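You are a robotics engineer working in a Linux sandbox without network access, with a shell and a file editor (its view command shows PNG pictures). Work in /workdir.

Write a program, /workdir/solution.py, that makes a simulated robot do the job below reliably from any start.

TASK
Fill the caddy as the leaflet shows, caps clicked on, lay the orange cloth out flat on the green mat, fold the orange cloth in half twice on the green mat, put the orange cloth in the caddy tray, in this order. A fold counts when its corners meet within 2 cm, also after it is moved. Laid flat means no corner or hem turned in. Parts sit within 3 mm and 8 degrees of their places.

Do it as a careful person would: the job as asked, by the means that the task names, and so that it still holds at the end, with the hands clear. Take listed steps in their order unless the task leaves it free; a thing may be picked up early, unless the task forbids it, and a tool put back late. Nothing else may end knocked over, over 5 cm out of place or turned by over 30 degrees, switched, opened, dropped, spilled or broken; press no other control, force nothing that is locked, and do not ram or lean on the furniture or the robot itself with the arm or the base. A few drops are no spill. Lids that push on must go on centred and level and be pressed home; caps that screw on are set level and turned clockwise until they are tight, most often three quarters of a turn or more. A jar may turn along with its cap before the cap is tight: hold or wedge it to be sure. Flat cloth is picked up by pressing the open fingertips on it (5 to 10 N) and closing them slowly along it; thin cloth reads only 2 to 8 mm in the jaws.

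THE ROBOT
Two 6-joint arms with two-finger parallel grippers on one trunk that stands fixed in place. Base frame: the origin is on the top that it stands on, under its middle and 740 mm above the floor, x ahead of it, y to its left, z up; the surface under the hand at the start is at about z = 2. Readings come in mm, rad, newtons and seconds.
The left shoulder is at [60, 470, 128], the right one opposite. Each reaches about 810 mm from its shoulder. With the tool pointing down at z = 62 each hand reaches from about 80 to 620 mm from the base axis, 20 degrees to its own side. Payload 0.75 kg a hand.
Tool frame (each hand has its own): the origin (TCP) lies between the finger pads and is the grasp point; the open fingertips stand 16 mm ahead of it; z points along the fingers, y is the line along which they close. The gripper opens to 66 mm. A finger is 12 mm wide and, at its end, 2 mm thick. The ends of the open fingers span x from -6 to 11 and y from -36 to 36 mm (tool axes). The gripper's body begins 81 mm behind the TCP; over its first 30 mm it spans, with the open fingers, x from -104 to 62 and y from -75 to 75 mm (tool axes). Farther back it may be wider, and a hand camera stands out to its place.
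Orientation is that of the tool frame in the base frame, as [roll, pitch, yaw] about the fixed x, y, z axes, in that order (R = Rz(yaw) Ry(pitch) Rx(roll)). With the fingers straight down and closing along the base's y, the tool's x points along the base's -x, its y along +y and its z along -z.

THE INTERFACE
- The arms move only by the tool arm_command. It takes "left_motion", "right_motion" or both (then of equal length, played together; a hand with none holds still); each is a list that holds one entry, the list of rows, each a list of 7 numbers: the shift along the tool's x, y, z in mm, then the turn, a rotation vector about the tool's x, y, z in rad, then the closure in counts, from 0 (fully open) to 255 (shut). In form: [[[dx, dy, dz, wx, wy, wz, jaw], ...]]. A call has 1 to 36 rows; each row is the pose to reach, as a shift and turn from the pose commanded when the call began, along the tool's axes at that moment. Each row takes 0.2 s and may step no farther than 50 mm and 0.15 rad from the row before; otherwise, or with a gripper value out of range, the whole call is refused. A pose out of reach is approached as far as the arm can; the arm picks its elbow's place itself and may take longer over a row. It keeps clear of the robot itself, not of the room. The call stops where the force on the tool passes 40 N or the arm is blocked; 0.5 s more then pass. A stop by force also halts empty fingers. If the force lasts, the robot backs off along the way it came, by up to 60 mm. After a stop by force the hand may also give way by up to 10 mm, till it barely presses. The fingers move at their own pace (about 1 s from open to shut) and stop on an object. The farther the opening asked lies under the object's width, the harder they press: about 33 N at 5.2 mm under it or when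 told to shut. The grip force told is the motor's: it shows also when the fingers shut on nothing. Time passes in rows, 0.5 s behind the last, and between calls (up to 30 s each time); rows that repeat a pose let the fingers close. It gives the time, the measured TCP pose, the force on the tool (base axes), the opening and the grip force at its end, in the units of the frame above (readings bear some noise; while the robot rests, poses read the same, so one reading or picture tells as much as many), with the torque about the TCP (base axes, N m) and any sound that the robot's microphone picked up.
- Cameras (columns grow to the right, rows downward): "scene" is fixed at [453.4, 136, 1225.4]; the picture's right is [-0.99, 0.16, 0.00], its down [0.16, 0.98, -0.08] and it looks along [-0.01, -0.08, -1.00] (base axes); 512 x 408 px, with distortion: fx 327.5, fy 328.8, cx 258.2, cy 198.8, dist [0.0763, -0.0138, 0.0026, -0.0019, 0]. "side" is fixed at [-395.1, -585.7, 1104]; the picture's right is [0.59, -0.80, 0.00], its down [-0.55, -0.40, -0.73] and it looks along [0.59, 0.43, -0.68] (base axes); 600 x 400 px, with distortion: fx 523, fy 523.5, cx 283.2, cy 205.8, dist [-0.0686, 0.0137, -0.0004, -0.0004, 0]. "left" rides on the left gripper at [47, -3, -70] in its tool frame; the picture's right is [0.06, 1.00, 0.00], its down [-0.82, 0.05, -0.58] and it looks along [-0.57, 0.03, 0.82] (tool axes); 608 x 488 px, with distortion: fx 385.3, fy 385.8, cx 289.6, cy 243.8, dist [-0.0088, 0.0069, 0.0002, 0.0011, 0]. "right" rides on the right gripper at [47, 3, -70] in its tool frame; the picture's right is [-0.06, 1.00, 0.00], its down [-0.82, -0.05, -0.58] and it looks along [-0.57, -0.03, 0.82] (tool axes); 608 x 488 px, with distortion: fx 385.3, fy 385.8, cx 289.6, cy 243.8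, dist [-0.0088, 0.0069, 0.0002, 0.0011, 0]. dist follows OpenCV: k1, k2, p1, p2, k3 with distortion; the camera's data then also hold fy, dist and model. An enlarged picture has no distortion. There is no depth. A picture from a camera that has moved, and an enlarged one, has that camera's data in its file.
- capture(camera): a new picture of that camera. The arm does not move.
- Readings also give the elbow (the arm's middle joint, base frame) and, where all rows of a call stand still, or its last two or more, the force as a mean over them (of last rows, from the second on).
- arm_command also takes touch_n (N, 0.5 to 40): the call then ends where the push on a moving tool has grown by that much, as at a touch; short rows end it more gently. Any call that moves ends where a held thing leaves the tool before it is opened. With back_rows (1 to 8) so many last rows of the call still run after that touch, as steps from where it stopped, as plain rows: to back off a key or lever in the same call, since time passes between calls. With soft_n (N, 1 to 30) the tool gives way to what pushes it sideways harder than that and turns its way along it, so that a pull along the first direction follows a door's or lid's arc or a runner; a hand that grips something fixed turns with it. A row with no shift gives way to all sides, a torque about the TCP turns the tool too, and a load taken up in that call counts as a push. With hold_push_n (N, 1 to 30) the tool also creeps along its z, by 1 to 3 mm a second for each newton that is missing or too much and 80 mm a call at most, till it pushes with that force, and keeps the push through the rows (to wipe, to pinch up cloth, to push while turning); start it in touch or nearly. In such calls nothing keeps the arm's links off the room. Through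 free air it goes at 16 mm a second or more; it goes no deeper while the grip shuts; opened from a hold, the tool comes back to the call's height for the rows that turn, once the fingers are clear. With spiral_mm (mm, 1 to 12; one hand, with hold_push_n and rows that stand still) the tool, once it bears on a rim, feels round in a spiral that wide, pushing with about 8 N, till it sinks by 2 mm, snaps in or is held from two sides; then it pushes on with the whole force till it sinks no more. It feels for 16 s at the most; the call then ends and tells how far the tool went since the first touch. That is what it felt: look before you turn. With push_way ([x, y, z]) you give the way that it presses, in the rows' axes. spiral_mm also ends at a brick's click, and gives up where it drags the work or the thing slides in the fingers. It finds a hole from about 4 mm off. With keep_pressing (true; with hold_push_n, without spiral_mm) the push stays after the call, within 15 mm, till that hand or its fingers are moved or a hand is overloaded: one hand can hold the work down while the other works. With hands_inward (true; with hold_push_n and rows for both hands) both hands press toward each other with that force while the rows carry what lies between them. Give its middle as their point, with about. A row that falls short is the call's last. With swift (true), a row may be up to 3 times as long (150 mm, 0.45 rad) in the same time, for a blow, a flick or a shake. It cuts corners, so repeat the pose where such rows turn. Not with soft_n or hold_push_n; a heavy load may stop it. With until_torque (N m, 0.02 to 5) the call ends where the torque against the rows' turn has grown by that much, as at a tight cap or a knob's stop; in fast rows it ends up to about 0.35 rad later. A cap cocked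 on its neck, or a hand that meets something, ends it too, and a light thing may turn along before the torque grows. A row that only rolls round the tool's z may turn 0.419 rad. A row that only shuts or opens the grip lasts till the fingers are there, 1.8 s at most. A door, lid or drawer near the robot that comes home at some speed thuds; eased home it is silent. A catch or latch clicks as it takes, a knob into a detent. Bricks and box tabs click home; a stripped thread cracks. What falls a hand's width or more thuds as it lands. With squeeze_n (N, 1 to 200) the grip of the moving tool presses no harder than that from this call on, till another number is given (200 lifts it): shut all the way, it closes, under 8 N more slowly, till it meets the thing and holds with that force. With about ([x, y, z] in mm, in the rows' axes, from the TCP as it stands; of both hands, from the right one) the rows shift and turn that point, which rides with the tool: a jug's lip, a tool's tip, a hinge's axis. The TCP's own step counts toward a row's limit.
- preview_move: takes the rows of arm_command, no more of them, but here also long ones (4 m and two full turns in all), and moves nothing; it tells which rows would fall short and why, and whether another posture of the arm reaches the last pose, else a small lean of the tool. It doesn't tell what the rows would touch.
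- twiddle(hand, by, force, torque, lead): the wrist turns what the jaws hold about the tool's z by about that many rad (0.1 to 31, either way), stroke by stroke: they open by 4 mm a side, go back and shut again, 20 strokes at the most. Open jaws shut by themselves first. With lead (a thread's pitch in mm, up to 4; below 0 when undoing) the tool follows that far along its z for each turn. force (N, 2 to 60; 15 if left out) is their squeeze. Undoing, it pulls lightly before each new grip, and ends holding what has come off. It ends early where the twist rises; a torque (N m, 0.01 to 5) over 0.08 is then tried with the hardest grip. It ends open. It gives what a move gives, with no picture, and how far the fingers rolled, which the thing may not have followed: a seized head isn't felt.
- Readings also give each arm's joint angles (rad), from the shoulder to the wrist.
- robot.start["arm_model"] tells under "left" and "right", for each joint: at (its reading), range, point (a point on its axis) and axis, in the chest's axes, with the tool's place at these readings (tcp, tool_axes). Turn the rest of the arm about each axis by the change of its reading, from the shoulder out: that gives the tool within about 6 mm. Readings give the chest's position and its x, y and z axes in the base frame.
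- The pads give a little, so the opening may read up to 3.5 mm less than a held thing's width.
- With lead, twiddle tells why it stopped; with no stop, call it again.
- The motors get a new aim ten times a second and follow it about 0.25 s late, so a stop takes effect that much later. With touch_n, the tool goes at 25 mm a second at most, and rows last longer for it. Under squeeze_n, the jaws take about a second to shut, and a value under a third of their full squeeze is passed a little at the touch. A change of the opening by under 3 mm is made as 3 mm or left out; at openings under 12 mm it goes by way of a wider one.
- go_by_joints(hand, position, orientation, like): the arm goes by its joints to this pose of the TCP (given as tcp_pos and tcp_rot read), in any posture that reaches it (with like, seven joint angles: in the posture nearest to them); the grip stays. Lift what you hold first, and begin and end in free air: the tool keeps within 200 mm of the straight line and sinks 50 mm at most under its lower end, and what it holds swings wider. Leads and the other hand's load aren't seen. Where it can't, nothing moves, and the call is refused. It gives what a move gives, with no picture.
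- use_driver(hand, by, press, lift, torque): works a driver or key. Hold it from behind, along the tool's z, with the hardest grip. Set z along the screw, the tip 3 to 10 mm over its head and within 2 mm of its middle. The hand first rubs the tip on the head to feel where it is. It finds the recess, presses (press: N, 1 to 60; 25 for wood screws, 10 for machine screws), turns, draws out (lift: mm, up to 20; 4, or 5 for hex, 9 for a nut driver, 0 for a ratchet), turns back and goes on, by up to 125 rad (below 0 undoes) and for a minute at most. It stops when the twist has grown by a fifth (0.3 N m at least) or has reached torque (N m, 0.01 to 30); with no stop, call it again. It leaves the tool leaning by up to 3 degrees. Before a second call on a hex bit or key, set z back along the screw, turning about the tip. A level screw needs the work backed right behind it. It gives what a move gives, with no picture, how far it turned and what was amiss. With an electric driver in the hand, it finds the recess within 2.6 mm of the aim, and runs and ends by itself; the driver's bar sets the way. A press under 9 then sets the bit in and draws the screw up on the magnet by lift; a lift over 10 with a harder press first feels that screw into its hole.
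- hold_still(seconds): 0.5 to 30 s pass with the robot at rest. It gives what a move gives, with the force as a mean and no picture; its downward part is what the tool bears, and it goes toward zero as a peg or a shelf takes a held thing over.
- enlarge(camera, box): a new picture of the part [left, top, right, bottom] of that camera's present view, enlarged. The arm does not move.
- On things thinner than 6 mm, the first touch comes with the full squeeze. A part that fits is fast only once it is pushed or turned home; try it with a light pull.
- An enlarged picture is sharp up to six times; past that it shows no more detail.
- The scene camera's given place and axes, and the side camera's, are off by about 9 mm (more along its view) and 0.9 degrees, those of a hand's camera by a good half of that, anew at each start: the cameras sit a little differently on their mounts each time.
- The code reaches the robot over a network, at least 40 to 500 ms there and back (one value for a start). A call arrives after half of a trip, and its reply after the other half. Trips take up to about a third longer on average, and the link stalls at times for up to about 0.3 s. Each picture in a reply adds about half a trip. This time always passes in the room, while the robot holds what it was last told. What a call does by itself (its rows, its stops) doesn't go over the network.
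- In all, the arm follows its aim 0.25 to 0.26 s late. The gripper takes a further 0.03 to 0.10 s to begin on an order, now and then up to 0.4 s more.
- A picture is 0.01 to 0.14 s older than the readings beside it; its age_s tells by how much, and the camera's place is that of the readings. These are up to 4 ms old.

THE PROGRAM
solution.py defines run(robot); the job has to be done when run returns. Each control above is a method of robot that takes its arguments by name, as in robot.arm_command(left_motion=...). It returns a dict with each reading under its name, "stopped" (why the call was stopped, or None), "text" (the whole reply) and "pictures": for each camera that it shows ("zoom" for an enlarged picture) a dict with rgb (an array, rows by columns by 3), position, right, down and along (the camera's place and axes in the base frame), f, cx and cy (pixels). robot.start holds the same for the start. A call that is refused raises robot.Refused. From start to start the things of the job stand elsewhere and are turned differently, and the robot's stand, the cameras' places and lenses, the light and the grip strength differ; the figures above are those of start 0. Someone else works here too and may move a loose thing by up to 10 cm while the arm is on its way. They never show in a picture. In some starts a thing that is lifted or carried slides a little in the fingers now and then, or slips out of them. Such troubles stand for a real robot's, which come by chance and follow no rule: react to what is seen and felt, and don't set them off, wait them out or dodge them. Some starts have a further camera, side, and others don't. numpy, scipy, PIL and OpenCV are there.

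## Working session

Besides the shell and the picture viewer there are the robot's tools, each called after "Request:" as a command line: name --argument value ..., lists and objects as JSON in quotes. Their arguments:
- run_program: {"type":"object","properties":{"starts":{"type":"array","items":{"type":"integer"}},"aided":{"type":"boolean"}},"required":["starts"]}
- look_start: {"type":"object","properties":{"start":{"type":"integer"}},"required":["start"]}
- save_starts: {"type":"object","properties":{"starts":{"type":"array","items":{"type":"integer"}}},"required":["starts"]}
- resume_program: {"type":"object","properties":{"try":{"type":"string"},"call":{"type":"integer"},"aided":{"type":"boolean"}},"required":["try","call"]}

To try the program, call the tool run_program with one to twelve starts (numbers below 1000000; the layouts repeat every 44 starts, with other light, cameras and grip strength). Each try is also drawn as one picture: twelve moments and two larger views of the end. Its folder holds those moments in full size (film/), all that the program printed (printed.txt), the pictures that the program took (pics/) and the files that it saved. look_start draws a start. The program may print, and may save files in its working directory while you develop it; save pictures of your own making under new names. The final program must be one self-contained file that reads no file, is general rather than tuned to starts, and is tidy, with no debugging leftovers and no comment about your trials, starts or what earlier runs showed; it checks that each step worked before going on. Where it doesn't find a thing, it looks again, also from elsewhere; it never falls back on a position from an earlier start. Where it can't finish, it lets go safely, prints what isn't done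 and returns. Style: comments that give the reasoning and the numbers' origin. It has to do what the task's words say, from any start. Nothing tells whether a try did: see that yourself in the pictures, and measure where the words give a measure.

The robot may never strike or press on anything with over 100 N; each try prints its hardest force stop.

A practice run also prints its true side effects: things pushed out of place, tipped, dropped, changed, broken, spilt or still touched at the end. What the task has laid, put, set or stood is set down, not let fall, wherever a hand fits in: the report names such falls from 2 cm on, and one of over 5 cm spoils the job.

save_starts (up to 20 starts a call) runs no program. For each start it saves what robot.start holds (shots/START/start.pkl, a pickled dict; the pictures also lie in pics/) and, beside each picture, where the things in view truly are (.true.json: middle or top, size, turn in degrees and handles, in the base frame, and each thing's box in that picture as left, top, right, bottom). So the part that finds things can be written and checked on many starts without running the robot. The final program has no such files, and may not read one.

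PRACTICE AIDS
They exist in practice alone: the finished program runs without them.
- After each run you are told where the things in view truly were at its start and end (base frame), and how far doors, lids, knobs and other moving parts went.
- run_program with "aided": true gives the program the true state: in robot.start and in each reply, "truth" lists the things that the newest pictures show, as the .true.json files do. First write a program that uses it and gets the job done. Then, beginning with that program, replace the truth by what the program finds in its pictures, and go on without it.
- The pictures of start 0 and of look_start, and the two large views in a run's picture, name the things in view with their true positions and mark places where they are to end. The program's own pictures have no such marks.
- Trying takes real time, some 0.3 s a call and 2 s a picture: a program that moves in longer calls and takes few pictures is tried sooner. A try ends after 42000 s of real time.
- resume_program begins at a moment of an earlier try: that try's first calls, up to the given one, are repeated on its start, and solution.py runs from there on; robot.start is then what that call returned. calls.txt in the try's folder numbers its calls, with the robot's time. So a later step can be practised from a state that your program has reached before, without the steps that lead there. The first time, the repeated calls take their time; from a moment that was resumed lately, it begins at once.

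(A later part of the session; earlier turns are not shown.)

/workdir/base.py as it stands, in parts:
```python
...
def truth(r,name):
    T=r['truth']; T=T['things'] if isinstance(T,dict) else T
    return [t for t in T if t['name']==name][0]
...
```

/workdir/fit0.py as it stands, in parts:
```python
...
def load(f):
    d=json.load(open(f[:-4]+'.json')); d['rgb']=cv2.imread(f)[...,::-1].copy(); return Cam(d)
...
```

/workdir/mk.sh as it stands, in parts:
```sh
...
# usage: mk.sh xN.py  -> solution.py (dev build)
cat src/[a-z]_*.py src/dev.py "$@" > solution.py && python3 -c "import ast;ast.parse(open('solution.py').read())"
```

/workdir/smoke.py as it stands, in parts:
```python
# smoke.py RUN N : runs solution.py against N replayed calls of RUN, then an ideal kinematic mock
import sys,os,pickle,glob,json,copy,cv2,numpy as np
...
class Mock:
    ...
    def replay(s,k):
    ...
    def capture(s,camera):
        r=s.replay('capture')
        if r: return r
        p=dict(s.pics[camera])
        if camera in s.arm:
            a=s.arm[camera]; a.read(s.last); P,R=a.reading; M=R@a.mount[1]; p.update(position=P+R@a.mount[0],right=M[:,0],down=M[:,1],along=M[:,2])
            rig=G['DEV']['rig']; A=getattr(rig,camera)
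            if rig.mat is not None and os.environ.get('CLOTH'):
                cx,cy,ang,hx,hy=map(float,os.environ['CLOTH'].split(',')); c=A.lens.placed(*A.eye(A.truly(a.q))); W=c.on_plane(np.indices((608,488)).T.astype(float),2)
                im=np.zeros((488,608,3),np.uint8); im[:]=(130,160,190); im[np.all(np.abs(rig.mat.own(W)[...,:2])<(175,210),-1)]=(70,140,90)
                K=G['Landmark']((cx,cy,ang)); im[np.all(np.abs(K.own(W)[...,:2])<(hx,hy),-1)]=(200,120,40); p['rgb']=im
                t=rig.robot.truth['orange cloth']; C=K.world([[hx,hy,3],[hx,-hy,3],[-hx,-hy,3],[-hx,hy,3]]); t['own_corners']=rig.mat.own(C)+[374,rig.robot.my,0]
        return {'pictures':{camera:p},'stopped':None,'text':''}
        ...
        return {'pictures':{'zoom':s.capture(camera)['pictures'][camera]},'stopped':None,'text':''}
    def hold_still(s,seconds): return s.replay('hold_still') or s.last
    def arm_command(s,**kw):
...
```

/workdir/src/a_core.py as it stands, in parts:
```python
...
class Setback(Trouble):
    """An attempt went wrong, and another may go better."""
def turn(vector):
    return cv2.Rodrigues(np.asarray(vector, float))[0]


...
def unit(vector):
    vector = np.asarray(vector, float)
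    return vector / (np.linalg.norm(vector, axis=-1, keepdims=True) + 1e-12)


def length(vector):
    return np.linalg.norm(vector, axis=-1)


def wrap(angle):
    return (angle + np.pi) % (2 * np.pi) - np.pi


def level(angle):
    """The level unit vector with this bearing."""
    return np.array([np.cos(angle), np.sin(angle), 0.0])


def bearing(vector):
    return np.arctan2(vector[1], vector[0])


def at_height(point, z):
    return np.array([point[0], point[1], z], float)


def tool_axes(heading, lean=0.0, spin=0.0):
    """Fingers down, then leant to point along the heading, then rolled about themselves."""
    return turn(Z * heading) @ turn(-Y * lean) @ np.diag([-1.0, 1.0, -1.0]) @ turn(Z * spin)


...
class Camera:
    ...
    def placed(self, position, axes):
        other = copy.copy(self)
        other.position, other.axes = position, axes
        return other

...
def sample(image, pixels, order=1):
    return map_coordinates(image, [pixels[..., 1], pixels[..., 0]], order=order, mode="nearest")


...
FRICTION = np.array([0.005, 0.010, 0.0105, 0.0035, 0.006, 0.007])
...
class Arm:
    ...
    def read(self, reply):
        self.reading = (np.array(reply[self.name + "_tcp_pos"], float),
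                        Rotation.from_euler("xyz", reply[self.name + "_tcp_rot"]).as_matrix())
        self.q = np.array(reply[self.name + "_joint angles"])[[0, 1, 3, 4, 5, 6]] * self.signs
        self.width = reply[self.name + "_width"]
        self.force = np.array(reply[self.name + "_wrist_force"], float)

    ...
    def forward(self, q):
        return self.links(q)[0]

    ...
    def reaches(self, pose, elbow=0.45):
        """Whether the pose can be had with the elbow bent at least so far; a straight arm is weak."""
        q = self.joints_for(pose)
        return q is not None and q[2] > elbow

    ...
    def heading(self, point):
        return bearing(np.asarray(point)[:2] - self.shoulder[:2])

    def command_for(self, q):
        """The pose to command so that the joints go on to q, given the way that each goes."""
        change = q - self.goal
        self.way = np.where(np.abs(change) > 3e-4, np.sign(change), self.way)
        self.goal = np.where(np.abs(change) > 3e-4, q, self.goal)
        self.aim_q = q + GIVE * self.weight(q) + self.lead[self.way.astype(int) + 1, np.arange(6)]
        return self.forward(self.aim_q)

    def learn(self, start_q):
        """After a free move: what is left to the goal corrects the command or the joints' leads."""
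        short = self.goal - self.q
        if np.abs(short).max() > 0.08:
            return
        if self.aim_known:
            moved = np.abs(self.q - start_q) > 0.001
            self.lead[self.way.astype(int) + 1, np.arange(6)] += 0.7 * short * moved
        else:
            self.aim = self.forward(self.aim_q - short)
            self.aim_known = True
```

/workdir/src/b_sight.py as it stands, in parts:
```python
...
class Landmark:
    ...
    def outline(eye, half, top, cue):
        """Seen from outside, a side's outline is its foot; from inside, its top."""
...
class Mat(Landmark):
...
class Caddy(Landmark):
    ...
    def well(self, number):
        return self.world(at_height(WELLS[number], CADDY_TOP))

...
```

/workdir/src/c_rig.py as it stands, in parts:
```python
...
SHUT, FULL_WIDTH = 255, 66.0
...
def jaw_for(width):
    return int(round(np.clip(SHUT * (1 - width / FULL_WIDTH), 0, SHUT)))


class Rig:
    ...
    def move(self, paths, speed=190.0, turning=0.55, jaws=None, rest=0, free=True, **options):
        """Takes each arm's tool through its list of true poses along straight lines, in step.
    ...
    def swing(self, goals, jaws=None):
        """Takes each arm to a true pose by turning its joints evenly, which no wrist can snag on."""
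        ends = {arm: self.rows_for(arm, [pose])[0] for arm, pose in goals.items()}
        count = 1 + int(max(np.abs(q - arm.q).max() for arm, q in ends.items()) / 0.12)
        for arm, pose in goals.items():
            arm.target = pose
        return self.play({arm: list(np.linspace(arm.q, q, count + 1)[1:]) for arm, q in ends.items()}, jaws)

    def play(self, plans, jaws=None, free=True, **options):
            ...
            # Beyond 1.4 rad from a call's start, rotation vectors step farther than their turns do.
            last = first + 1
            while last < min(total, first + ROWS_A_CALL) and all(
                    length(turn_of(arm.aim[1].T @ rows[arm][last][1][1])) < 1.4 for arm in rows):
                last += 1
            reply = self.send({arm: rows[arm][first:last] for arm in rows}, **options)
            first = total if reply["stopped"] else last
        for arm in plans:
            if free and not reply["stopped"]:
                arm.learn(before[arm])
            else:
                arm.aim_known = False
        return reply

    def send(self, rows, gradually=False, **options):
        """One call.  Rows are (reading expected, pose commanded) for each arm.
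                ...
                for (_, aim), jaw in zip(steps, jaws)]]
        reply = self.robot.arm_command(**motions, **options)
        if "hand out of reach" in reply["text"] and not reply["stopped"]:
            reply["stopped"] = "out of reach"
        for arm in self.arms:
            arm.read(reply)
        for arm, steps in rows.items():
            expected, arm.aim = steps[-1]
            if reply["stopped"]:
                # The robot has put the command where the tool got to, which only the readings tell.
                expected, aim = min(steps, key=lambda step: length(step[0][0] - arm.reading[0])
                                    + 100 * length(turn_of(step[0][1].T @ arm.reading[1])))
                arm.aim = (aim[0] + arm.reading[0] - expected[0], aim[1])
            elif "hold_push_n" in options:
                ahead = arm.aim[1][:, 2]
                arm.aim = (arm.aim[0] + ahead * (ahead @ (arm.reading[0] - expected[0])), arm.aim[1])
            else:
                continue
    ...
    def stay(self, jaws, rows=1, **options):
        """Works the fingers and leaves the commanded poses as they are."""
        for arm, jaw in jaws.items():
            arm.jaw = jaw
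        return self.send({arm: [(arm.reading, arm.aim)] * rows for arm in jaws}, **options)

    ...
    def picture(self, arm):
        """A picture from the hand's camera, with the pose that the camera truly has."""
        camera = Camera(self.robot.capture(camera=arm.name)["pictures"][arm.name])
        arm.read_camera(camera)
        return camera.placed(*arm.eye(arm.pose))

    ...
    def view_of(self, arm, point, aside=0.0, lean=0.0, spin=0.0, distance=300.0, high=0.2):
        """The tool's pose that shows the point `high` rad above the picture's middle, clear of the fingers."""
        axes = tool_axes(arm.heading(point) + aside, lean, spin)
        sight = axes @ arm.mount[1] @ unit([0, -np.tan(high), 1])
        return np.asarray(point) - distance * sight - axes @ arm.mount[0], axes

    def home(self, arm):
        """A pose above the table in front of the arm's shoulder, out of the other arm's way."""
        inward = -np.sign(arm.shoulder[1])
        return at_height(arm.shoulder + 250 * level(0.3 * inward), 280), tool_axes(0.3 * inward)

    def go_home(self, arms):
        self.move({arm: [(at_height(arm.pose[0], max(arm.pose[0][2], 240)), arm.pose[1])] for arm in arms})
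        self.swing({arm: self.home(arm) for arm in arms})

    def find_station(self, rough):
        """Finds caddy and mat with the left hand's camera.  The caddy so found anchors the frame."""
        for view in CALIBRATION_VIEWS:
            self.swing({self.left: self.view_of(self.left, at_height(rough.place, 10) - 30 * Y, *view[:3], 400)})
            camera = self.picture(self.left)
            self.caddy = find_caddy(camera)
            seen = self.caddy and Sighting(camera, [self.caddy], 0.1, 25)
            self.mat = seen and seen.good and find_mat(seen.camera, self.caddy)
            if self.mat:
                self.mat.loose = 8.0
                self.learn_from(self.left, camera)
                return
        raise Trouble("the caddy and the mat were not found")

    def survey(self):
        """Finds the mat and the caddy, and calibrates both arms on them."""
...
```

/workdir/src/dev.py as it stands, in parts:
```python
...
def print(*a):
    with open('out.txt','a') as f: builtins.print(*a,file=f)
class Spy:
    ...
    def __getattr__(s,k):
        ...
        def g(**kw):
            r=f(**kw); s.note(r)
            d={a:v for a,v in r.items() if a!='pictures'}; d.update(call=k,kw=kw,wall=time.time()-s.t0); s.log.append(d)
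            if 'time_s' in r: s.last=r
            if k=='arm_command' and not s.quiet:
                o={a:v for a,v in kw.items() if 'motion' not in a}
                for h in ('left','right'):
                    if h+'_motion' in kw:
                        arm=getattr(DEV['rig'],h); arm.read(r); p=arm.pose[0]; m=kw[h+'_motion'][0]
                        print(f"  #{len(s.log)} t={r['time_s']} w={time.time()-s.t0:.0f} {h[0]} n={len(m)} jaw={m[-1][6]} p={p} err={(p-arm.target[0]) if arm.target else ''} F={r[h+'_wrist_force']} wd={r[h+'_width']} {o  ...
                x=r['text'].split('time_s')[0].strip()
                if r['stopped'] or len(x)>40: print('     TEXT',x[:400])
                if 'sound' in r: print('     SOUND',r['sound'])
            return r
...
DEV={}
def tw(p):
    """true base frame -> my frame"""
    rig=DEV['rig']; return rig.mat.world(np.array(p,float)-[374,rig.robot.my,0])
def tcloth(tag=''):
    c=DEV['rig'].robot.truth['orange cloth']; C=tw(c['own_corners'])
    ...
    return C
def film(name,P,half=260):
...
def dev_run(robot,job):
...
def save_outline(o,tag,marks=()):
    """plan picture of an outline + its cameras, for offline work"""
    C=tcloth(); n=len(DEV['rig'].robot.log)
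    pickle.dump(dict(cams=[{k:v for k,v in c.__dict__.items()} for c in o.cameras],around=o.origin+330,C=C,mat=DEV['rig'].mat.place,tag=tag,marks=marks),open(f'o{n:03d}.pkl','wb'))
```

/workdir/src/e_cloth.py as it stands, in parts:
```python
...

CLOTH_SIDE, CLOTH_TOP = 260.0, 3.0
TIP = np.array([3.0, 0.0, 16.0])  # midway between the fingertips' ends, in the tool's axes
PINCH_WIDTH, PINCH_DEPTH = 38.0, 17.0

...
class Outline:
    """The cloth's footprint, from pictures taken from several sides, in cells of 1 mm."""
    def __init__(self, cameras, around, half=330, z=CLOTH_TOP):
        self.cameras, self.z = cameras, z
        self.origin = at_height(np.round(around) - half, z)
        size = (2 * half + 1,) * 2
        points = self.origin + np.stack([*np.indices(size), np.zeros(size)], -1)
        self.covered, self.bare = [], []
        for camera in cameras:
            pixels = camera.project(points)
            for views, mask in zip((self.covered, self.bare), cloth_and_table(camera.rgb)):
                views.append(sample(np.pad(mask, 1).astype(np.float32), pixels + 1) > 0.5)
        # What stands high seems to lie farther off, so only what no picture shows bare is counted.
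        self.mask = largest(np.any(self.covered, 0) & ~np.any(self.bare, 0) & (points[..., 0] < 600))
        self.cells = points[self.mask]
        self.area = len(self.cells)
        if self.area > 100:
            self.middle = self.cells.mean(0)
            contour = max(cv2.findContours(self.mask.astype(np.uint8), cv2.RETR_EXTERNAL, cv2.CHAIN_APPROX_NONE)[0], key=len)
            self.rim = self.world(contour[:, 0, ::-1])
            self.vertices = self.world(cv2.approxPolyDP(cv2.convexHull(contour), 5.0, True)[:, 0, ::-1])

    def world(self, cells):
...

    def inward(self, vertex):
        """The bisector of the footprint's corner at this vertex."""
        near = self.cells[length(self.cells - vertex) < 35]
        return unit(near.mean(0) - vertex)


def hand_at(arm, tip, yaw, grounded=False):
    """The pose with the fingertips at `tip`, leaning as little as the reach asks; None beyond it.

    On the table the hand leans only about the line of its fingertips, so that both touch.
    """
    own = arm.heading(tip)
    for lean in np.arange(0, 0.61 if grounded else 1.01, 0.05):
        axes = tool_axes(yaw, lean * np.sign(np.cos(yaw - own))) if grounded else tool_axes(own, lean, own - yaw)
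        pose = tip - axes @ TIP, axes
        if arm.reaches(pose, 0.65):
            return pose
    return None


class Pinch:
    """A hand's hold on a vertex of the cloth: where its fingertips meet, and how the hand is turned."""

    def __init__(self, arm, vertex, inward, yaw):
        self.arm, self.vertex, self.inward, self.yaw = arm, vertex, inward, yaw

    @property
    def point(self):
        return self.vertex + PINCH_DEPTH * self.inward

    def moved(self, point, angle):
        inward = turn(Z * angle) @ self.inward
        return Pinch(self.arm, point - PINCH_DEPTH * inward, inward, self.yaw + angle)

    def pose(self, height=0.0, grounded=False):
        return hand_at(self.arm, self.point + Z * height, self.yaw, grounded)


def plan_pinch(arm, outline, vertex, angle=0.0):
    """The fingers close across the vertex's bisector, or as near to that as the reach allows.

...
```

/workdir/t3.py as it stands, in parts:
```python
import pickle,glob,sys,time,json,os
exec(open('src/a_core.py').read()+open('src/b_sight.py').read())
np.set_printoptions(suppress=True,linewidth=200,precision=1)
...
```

```bash
cd /workdir
python3 - <<'E'
s=open('src/a_core.py').read()
a=s.index('    def learn(self, start_q):')
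s=s[:a]+'''    def learn(self, start_q):
        """After a free move: what is left to the goal corrects the command or the joints' leads."""
        short = self.goal - self.q
        if not self.aim_known:
            # Pressing shifts the command by an amount that isn't told, but doesn't turn it.
            self.aim = (self.aim[0] + self.reading[0] - self.forward(self.goal)[0], self.aim[1])
            self.aim_known = True
        elif np.abs(short).max() < 0.04:
            moved = np.abs(self.q - start_q) > 0.001
            self.lead[self.way.astype(int) + 1, np.arange(6)] += 0.6 * short * moved
            usual = np.outer([-1, 0, 1], FRICTION)
            self.lead = usual + np.clip(self.lead - usual, -0.015, 0.015)
'''
open('src/a_core.py','w').write(s)
s=open('src/c_rig.py').read()
s=s.replace('''            if free and not reply["stopped"]:
                arm.learn(before[arm])
            else:
                arm.aim_known = False
''','''            if free and not reply["stopped"]:
                arm.learn(before[arm])
''')
s=s.replace('''            if reply["stopped"]:
                # The robot has put''','''            if "is now the measured one" in (reply["stopped"] or "") and "touch_n" not in options:
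                arm.aim = arm.reading
            elif reply["stopped"]:
                # The robot has put''')
a=s.index('    def go_home('); b=s.index('    def find_station(')
s=s[:a]+'''    def fix_aim(self, arm):
        """Makes the commanded pose known: rows go from it, and go_by_joints alone sets it outright."""
        arm.goal = arm.q
        aim = arm.command_for(arm.q)
        try:
            reply = self.robot.go_by_joints(hand=arm.name, position=aim[0].tolist(),
                                            orientation=Rotation.from_matrix(aim[1]).as_euler("xyz").tolist(),
                                            like=np.insert(arm.q * arm.signs, 2, 0).tolist())
        except self.robot.Refused:
            return
        arm.read(reply)
        arm.aim, arm.aim_known, arm.goal, arm.target = aim, not reply["stopped"], arm.q, None

    def rise(self, arms, height=240):
        """Lifts the hands straight up, as near to this height as they can."""
        paths = {}
        for arm in arms:
            place, axes = arm.pose
            poses = [(at_height(place, max(place[2], z)), axes) for z in np.arange(height, 0, -20)]
            paths[arm] = [next((pose for pose in poses if arm.reaches(pose)), arm.pose)]
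            arm.target = None
        self.move(paths, free=False)

    def go_home(self, arms):
        self.rise(arms)
        for arm in arms:
            self.fix_aim(arm)
        self.swing({arm: self.home(arm) for arm in arms})

'''+s[b:]
open('src/c_rig.py','w').write(s)

s=open('src/e_cloth.py').read()
a=s.index('    def inward(self, vertex):')
s=s[:a]+'''    def inward(self, vertex):
        """The bisector of the footprint's corner at this vertex."""
        near = self.cells[length(self.cells - vertex) < 35]
        return unit(near.mean(0) - vertex)

    def depth(self, points):
        """How far these points lie inside the footprint."""
        return sample(self.inside, (np.asarray(points) - self.origin)[..., 1::-1])

    def pinch_near(self, vertex, along, width=PINCH_WIDTH):
        """The spot nearest to a vertex where both fingertips, `width` apart, stand on cloth."""
        offsets = np.stack([*np.indices((61, 61)) * 2.0 - 60, np.zeros((61, 61))], -1).reshape(-1, 3)
        feet = np.array([a * width / 2 * along + b * 5 * np.cross(Z, along) for a in (-1, 1) for b in (-1, 1)])
        shortfall = np.maximum(0, 5 - self.depth(vertex + offsets[:, None] + feet)).mean(1)
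        return vertex + offsets[np.argmin(length(offsets) + 8 * shortfall)]


def hand_at(arm, tip, yaw, grounded=False, tilt=0.0):
    """The pose with the fingertips at `tip`, leaning as little as the reach asks; None beyond it.

    On the table the hand leans only about the line of its fingertips, so that both touch.
    A `tilt` about that line is wanted for its own sake.
    """
    own = arm.heading(tip)
    for lean in np.arange(0, 0.61 if grounded else 1.01, 0.05):
        axes = tool_axes(yaw, lean * np.sign(np.cos(yaw - own))) if grounded else tool_axes(own, lean, own - yaw)
        axes = axes @ turn(-Y * tilt)
        pose = tip - axes @ TIP, axes
        if arm.reaches(pose, 0.7):
            return pose
    return None


class Pinch:
    """One fingertip stays at `anchor`, and the other comes to it from `anchor + width * out`."""

    def __init__(self, arm, anchor, out, yaw, vertex=None, width=PINCH_WIDTH):
        self.arm, self.anchor, self.out, self.yaw, self.vertex, self.width = arm, anchor, out, yaw, vertex, width

    def moved(self, anchor, angle=0.0):
        return Pinch(self.arm, anchor, turn(Z * angle) @ self.out, self.yaw + angle, width=self.width)

    def open_pose(self, height=0.0, grounded=True):
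        return hand_at(self.arm, self.anchor + self.out * self.width / 2 + Z * height, self.yaw, grounded)

    def pose(self, height=0.0, grounded=False, tilt=0.0):
        return hand_at(self.arm, self.anchor + Z * height, self.yaw, grounded, tilt)


def plan_pinch(arm, outline, vertex, out, angle=0.0, width=PINCH_WIDTH):
    """The fingers close along `out`, or as near to that as the reach allows.

    Of the two yaws that do so, the hand takes the one that suits a later turn by `angle`.
    """
    own = arm.heading(vertex) - angle / 2
    for twist in (0, 0.25, -0.25, 0.5, -0.5, 0.75, -0.75):
        along = turn(Z * twist) @ out
        yaw = own + wrap(2 * (bearing(along) + np.pi / 2 - own)) / 2
        pinch = Pinch(arm, outline.pinch_near(vertex, along, width) - along * width / 2, along, yaw, vertex, width)
        if pinch.open_pose(0) and pinch.open_pose(45) and pinch.pose(0, True):
            return pinch
    return None


class ClothWork:
    def __init__(self, rig):
        self.rig, self.mat = rig, rig.mat
        # The cloth is laid toward the robot and toward its middle line, where both arms reach well.
        self.spot = self.mat.world([-15, np.clip(-self.mat.place[1], -45, 45), CLOTH_TOP])

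    def look(self, around):
        rig, views = self.rig, {}
        for arm in rig.arms:
            poses = [rig.view_of(arm, around, 0, lean, 0, 470, 0.1) for lean in np.arange(0.0, 0.9, 0.1)]
            views[arm] = next((pose for pose in poses if arm.reaches(pose, 0.6)), rig.home(arm))
        rig.swing(views, jaws={arm: 0 for arm in rig.arms})
        return Outline([rig.look(arm) for arm in rig.arms], around)

    def press(self, pinches, force=6):
        """Sets the open fingertips on the cloth."""
        rig, arms = self.rig, [p.arm for p in pinches]
        rig.swing({**{arm: rig.home(arm) for arm in rig.arms}, **{p.arm: p.open_pose(110, False) for p in pinches}})
        for p in pinches:
            # A look from close by tells best where the vertex is, and whether it is still there.
            close = Outline([rig.picture(p.arm)], p.vertex, 90)
            if close.area < 500 or abs(close.depth([p.vertex])[0]) > 20:
                raise Setback("the cloth is not where it was")
            better = close.pinch_near(p.vertex, p.out, p.width) - p.out * p.width / 2
            print('  refine', better - p.anchor)
            p.anchor = better
        rig.move({p.arm: [p.open_pose(45)] for p in pinches}, jaws={p.arm: jaw_for(p.width) for p in pinches})
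        grounds = {p.arm: p.open_pose() for p in pinches}
        rig.move({arm: [(place - 5 * axes[:, 2], axes)] for arm, (place, axes) in grounds.items()}, speed=100, free=False)
        rig.stay({arm: arm.jaw for arm in arms}, rows=3, hold_push_n=force)

    def take(self, pinches, force=6):
        """Presses the open fingertips on the cloth and closes them along it."""
        self.press(pinches, force)
        self.slide({p.arm: (-(p.width / 2 + DRAG_LAG) * p.out, SHUT) for p in pinches}, hold_push_n=force)
        self.note("shut")
        if any(p.arm.width < 0.7 for p in pinches):
            raise Setback("the pinch missed the cloth")

    def slide(self, orders, **options):
        """Each hand shifts, and slowly works its fingers meanwhile; orders are (shift, jaw)."""
        rows = {}
        for arm, (shift, jaw) in orders.items():
            arm.jaw = jaw
            rows[arm] = [tuple((place + share * shift, axes) for place, axes in (arm.reading, arm.aim))
                         for share in np.linspace(0.2, 1, 7)[1:]]
        self.rig.send(rows, gradually=True, **options)
        for arm in orders:
            arm.goal, arm.target = arm.q, None

    def release(self, pinches, force=5):
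        """Undoes the pinches: pressed fingers that open spread the ridge between them flat again."""
        if force:
            self.rig.stay({p.arm: SHUT for p in pinches}, rows=2, hold_push_n=force)
        self.slide({p.arm: ((p.width / 2 + (DRAG_LAG if force else 0)) * p.out, jaw_for(p.width + 3)) for p in pinches},
                   **({"hold_push_n": force} if force else {}))
        self.note("open")
        self.rig.move({p.arm: [(p.arm.pose[0] - 45 * p.arm.pose[1][:, 2], p.arm.pose[1]), p.open_pose(120, False)]
                       for p in pinches})

    def trail(self, arm, outline, vertex):
        """Hangs the cloth from one vertex and trails it out across the mat."""
        way = -np.sign(arm.shoulder[1]) * Y
        options = [plan_pinch(arm, outline, vertex, turn(Z * angle) @ outline.inward(vertex))
                   for angle in (2.36, -2.36, 1.57)]
        pinch = min(filter(None, options), key=lambda p: length(p.anchor + p.out * p.width / 2 - vertex))
        self.take([pinch])
        end = self.spot + 110 * way - 20 * X
        start = end - 420 * way
        self.rig.move({arm: [pinch.pose(40, True), pinch.moved((pinch.anchor + start) / 2).pose(220),
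                             pinch.moved(start).pose(375)]}, speed=160, rest=2)
        self.note("hang")
        laid = pinch.moved(end)
        self.rig.move({arm: [pinch.moved(end - 230 * way).pose(170), pinch.moved(end - 40 * way).pose(15),
                             laid.pose(10)]}, speed=150, free=False)
        self.release([laid], 0)

    def plan_pair(self, outline, first, second, angle=0.0):
        line = unit(first - second)
        pinches = [plan_pinch(arm, outline, vertex, out, angle)
                   for arm, vertex, out in zip(self.rig.arms, (first, second), (line, -line))]
        return None if None in pinches or length(pinches[0].anchor - pinches[1].anchor) < 135 else pinches

    def plan_lay(self, outline, first, second, slack):
        """Pinches at two vertices, and the stages by which they take up `slack` and lay the cloth."""
        if first[1] < second[1]:
            first, second = second, first
        pinches = self.plan_pair(outline, first, second, wrap(bearing(self.mat.axes[:, 1]) - bearing(first - second)))
        return pinches and self.lay_paths(outline, pinches, slack) and (outline, pinches, slack)

    def lay_paths(self, outline, pinches, slack):
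        line, middle = pinches[0].anchor - pinches[1].anchor, (pinches[0].anchor + pinches[1].anchor) / 2
        angle = wrap(bearing(self.mat.axes[:, 1]) - bearing(line))
        # The hands lead and the cloth follows them, with the same face up as before.
        lead = self.mat.axes[:, 0] * np.sign((middle - outline.middle) @ np.cross(line, Z))
        end = self.spot + (CLOTH_SIDE / 2 - 10) * lead
        start = end - (340 if lead[0] > 0 else 290) * lead

        def held(place, share):
            half = turn(Z * angle * share) @ unit(line) * (length(line) + slack * share) / 2
            return [p.moved(place + side * half, angle * share) for p, side in zip(pinches, (1, -1))]

        stages = [(held(middle, 0), 40, False)]
        stages += [(held(middle + (start - middle) * share, share), min(280, 60 + 330 * share), False)
                   for share in (0.25, 0.5, 0.75, 1)]
        stages += [(held((start + end) / 2, 1), 115, False), (held(end - 35 * lead, 1), 14, True), (held(end, 1), 5, True)]
        paths = {p.arm: [pair[k].pose(height, grounded) for pair, height, grounded in stages] for k, p in enumerate(pinches)}
        return None if any(pose is None for path in paths.values() for pose in path) else (paths, held(end, 1))

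    def lay(self, outline, pinches, slack):
        self.take(pinches)
        paths, ends = self.lay_paths(outline, pinches, slack)
        self.rig.move({arm: path[:5] for arm, path in paths.items()}, speed=160, turning=0.8, rest=2, free=False)
        self.note("hang2")
        self.rig.move({arm: path[5:] for arm, path in paths.items()}, speed=130, free=False)
        self.note("laid")
        self.release(ends)

    def smooth(self, outline, first, second, force=4):
        """Presses a hand on each of two corners and wipes them away from the cloth's middle."""
        pinches = []
        for arm, vertex in zip(self.rig.arms, (first, second)):
            out = unit(vertex - outline.middle)
            pinches.append(plan_pinch(arm, outline, vertex, np.cross(Z, out), width=30))
        self.press(pinches, force)
        self.slide({p.arm: (30 * unit(p.vertex - outline.middle), p.arm.jaw) for p in pinches}, hold_push_n=force)
        self.rig.move({p.arm: [(p.arm.pose[0] - 45 * p.arm.pose[1][:, 2], p.arm.pose[1])] for p in pinches})

    def fold(self, pinches, shifts, tilt, force, height):
        """Carries the pinches over by these shifts, on an arch that leaves the lower half at rest."""
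        self.take(pinches, self.pinch_force)
        paths = {}
        for p, shift in zip(pinches, shifts):
            back = -np.sign(level(p.yaw) @ shift)
            paths[p.arm] = [p.moved(p.anchor + share * shift).pose(rise * length(shift) + height * share, share == 1,
                                                                   tilt * back * share)
                            for share, rise in ((0.04, 0.12), (0.22, 0.3), (0.5, 0.38), (0.8, 0.24), (0.95, 0.08), (1, 0))]
        self.rig.move(paths, speed=100, free=False)
        self.note("over")
        self.release([p.moved(p.anchor + shift) for p, shift in zip(pinches, shifts)], force)

    def note(self, tag):
        pass
'''
s=s.replace('PINCH_WIDTH, PINCH_DEPTH = 38.0, 17.0','PINCH_WIDTH = 36.0\nDRAG_LAG = 6.0  # how far a pressed hand trails its command').replace('CLOTH_SIDE, CLOTH_TOP = 260.0','CLOTH_SIDE, CLOTH_TOP = 275.0')
s=s.replace('''            self.middle = self.cells.mean(0)
''','''            self.middle = self.cells.mean(0)
            self.inside = distance_transform_edt(self.mask) - distance_transform_edt(~self.mask)
''')
open('src/e_cloth.py','w').write(s)
s=open('src/dev.py').read()
s=s.replace("            if k=='arm_command' and not s.quiet:","            if k=='go_by_joints': print(f\"  #{len(s.log)} t={r['time_s']} gbj {kw['hand']}\",np.array(r[kw['hand']+'_tcp_pos'])-kw['position'],r['stopped'])\n            if k=='arm_command' and not s.quiet:")
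s+='''def save_state():
    rig=DEV['rig']; keep=lambda o,drop:{k:v for k,v in o.__dict__.items() if k not in drop}
    pickle.dump(dict(arms=[dict(keep(a,('sightings','lens')),sightings=[(q,dict(equations=s.equations,places=s.places,pose=(s.camera.position,s.camera.axes))) for q,s in a.sightings]) for a in rig.arms],
        mat=rig.mat.place,caddy=rig.caddy.place,empty=rig.caddy.empty,my=rig.robot.my,truth=rig.robot.truth),open(f's{len(rig.robot.log)+DEV.get("base",0):03d}.pkl','wb'))
def resume_run(robot,job,run,call):
    import types
    st=pickle.load(open(f'/workdir/runs/{run}/s{call:03d}.pkl','rb')); start=pickle.load(open(f'/workdir/shots/{int(run.split("start")[1])%44}/start.pkl','rb'))
    spy=Spy(robot); spy.start=start; spy.truth=st['truth']; spy.my=st['my']; rig=DEV['rig']=Rig(spy); DEV['base']=call
    rig.caddy=Caddy(st['caddy']); rig.caddy.empty=st['empty']; rig.mat=Mat(st['mat'],rig.caddy); rig.mat.loose=.5; rig.surveyed=True
    for a,d in zip(rig.arms,st['arms']):
        a.__dict__.update(d); a.sightings=[(q,types.SimpleNamespace(equations=s['equations'],places=s['places'],camera=a.lens.placed(*s['pose']))) for q,s in d['sightings']]
    try: job(rig)
    except Exception: print(traceback.format_exc())
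    finally: pickle.dump(spy.log,open('log.pkl','wb'))
'''
s=s.replace("    C=tcloth(); n=len(DEV['rig'].robot.log)\n","    C=tcloth(); n=len(DEV['rig'].robot.log)+DEV.get('base',0); save_state()\n")
open('src/dev.py','w').write(s)
s=open('smoke.py').read()
s=s.replace("    def hold_still(s,seconds)","    def go_by_joints(s,**kw):\n        if s.n<min(N,len(s.log)) and s.log[s.n]['call']=='go_by_joints': return s.replay('go_by_joints')\n        return dict(s.last,stopped=None)\n    def hold_still(s,seconds)")
open('smoke.py','w').write(s)
E
cat > x4.py <<'E'
def _note(self,tag):
    tcloth(tag)
    if tag in('hang2','over'): film('side',np.mean(tcloth(),0),200); film('scene',np.mean(tcloth(),0),200)
ClothWork.note=_note
def square_of(o,w):
    """corners: far-left, far-right, near-right, near-left"""
    return [o.rim[np.argmax(o.rim@w.mat.axes@d)] for d in ([1,1,0],[1,-1,0],[-1,-1,0],[-1,1,0])]
def flatten(rig,w):
    r=rig.robot; around=at_height(tw(r.truth['orange cloth']['centre']),3)
    for rnd in range(8):
        o=w.look(around); C=tcloth('round %d area %d'%(rnd,o.area)); around=w.spot
        V=o.vertices; d=length(V[:,None]-C[None]); true=(d.min(1)<12)&(d.min(1)<=d.min(0)[d.argmin(1)]); idx=d.argmin(1); clean=true&(C[idx,2]<6)
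        if true.sum()==4 and r.truth['orange cloth']['lies_open']>.86:
            save_outline(o,'flat'); print('FLAT sides',length(C-np.roll(C,1,0))); return o
        best=(0,None)
        for i in range(len(V)):
            for j in range(i):
                D=length(V[i]-V[j]); adj=true[i] and true[j] and (idx[i]-idx[j])%2==1
                if D<190 or D>380 or rnd==0 or o.area<24000: continue
                s=(o.rim-V[i])@np.cross(Z,unit(V[j]-V[i])); over=min(s.max(),-s.min())
                sc=300+60*(int(true[i])+int(true[j])+int(clean[i])+int(clean[j]))+100*adj-1.5*over-abs(D-270)-30*abs(unit(V[i]-V[j])[0])
                if sc>best[0]:
                    pp=w.plan_lay(o,V[i],V[j],max(0,280-D) if adj else 0)
                    if pp: best=(sc,pp,i,j,adj,D)
        try:
            if best[1]:
                sc,pp,i,j,adj,D=best; print('  PAIR',V[i],V[j],'adj',adj,'D',D,'score',sc)
                save_outline(o,'pair',[(p.vertex,p.anchor) for p in pp[1]]); w.lay(*pp)
            else:
                k=np.argmax(true*100+length(V-o.middle)-1000*(length(V-rig.right.shoulder)>600)); print('  SINGLE',V[k]); save_outline(o,'single',[(V[k],V[k])])
                w.trail(rig.right,o,V[k]); around=w.spot-60*Y
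        except Setback as e:
            print('  SETBACK',e); rig.stay({a:0 for a in rig.arms}); rig.go_home(rig.arms); around=at_height(o.middle,3)
def folds(rig,w,o,var):
    tilt,force,height=[(0.7,0,10),(0.3,5,5),(0,0,10)][var%3]; w.pinch_force=6; print('VARIANT',tilt,force,height)
    FL,FR,NR,NL=square_of(o,w); pp=w.plan_pair(o,FL,FR)
    w.fold(pp,[NL-FL+20*w.mat.axes[:,0],NR-FR+20*w.mat.axes[:,0]],tilt,force,height)
    o=w.look(w.spot); tcloth('fold1'); save_outline(o,'fold1')
    FL,FR,NR,NL=square_of(o,w); m=(FR+NR)/2; m=o.rim[np.argmin(length(o.rim-m))]; w.pinch_force=[6,10][var//3%2]
    p=plan_pinch(rig.right,o,m,unit(FR-NR)); w.fold([p],[(FL+NL)/2-m-20*w.mat.axes[:,1]],0,force,height+4)
    o=w.look(w.spot); tcloth('fold2'); save_outline(o,'fold2')
def job(rig):
    r=rig.robot; r.quiet=True; rig.survey(); r.quiet=False; w=ClothWork(rig)
    var={206:0,208:1,304:2,239:3,235:4,505:5}.get(int(r.truth['screen spray']['centre'][1]),0)
    o=flatten(rig,w)
    if o is None: return
    if var%2==0:
        FL,FR,NR,NL=square_of(o,w); w.smooth(o,NL,FR); tcloth('smooth1'); w.smooth(o,FL,NR)
    else:
        FL,FR,NR,NL=square_of(o,w); w.smooth(o,NL,NR); tcloth('smooth1'); w.smooth(o,FL,FR)
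    o=w.look(w.spot); tcloth('smooth2 area %d'%o.area); save_outline(o,'smooth')
    folds(rig,w,o,var)
def run(robot): dev_run(robot,job)
E
./mk.sh x4.py && export OMP_NUM_THREADS=1; sed -i "s/t\['own_corners'\]=rig/t['lies_open']=float(os.environ.get('OPEN',.5)); t['own_corners']=rig/" smoke.py; CLOTH=360,-60,0.5,135,135 python3 smoke.py runs/008_start0 33; cut -c1-200 /tmp/smoke/out.txt | grep -v "^  #\|CLOTH" | tail -4;  OPEN=.95 CLOTH=360,0,0.03,135,135 python3 smoke.py runs/008_start0 33; cut -c1-200 /tmp/smoke/out.txt | grep -v "^  #\|CLOTH" | tail -22
```

```text
  refine [2. 0. 0.]
  PAIR [ 309. -242.    3.] [179.  -6.   3.] adj True D 269.43644890771554 score 622.356354441446
  refine [-2.  0.  0.]
  refine [2. 0. 0.]
  SINGLE [ 499. -128.    3.]
  refine [-2.  0.  0.]
FLAT sides [270. 270. 270. 270.]
  refine [ 2. -2.  0.]
  refine [ 0. -2.  0.]
  refine [2. 2. 0.]
  refine [-2.  0.  0.]
VARIANT 0.7 0 10
  refine [2. 2. 0.]
  refine [0. 0. 0.]
  refine [-2. -2.  0.]
```

```bash
cd /workdir; ls; wc -l src/*.py x4.py; cat mk.sh
```

```text
base.py
cal.pkl
cal2.pkl
col.py
e1.py
e2.py
e3.py
fit0.py
fit1.py
fit2.py
fit3.py
fit4.py
fit5.py
fit6.py
mk.sh
mont.py
off.py
pics
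plan.py
runs
shots
smoke.py
solution.py
src
start0
summ.py
t1.py
t2.py
t3.py
t4.py
t5.py
t6.py
t7.py
tips.py
v
x1.py
x2.py
x3.py
x4.py
  289 src/a_core.py
  334 src/b_sight.py
  250 src/c_rig.py
   77 src/dev.py
  259 src/e_cloth.py
   53 x4.py
 1262 total
#!/bin/bash
# usage: mk.sh xN.py  -> solution.py (dev build)
cat src/[a-z]_*.py src/dev.py "$@" > solution.py && python3 -c "import ast;ast.parse(open('solution.py').read())"
```

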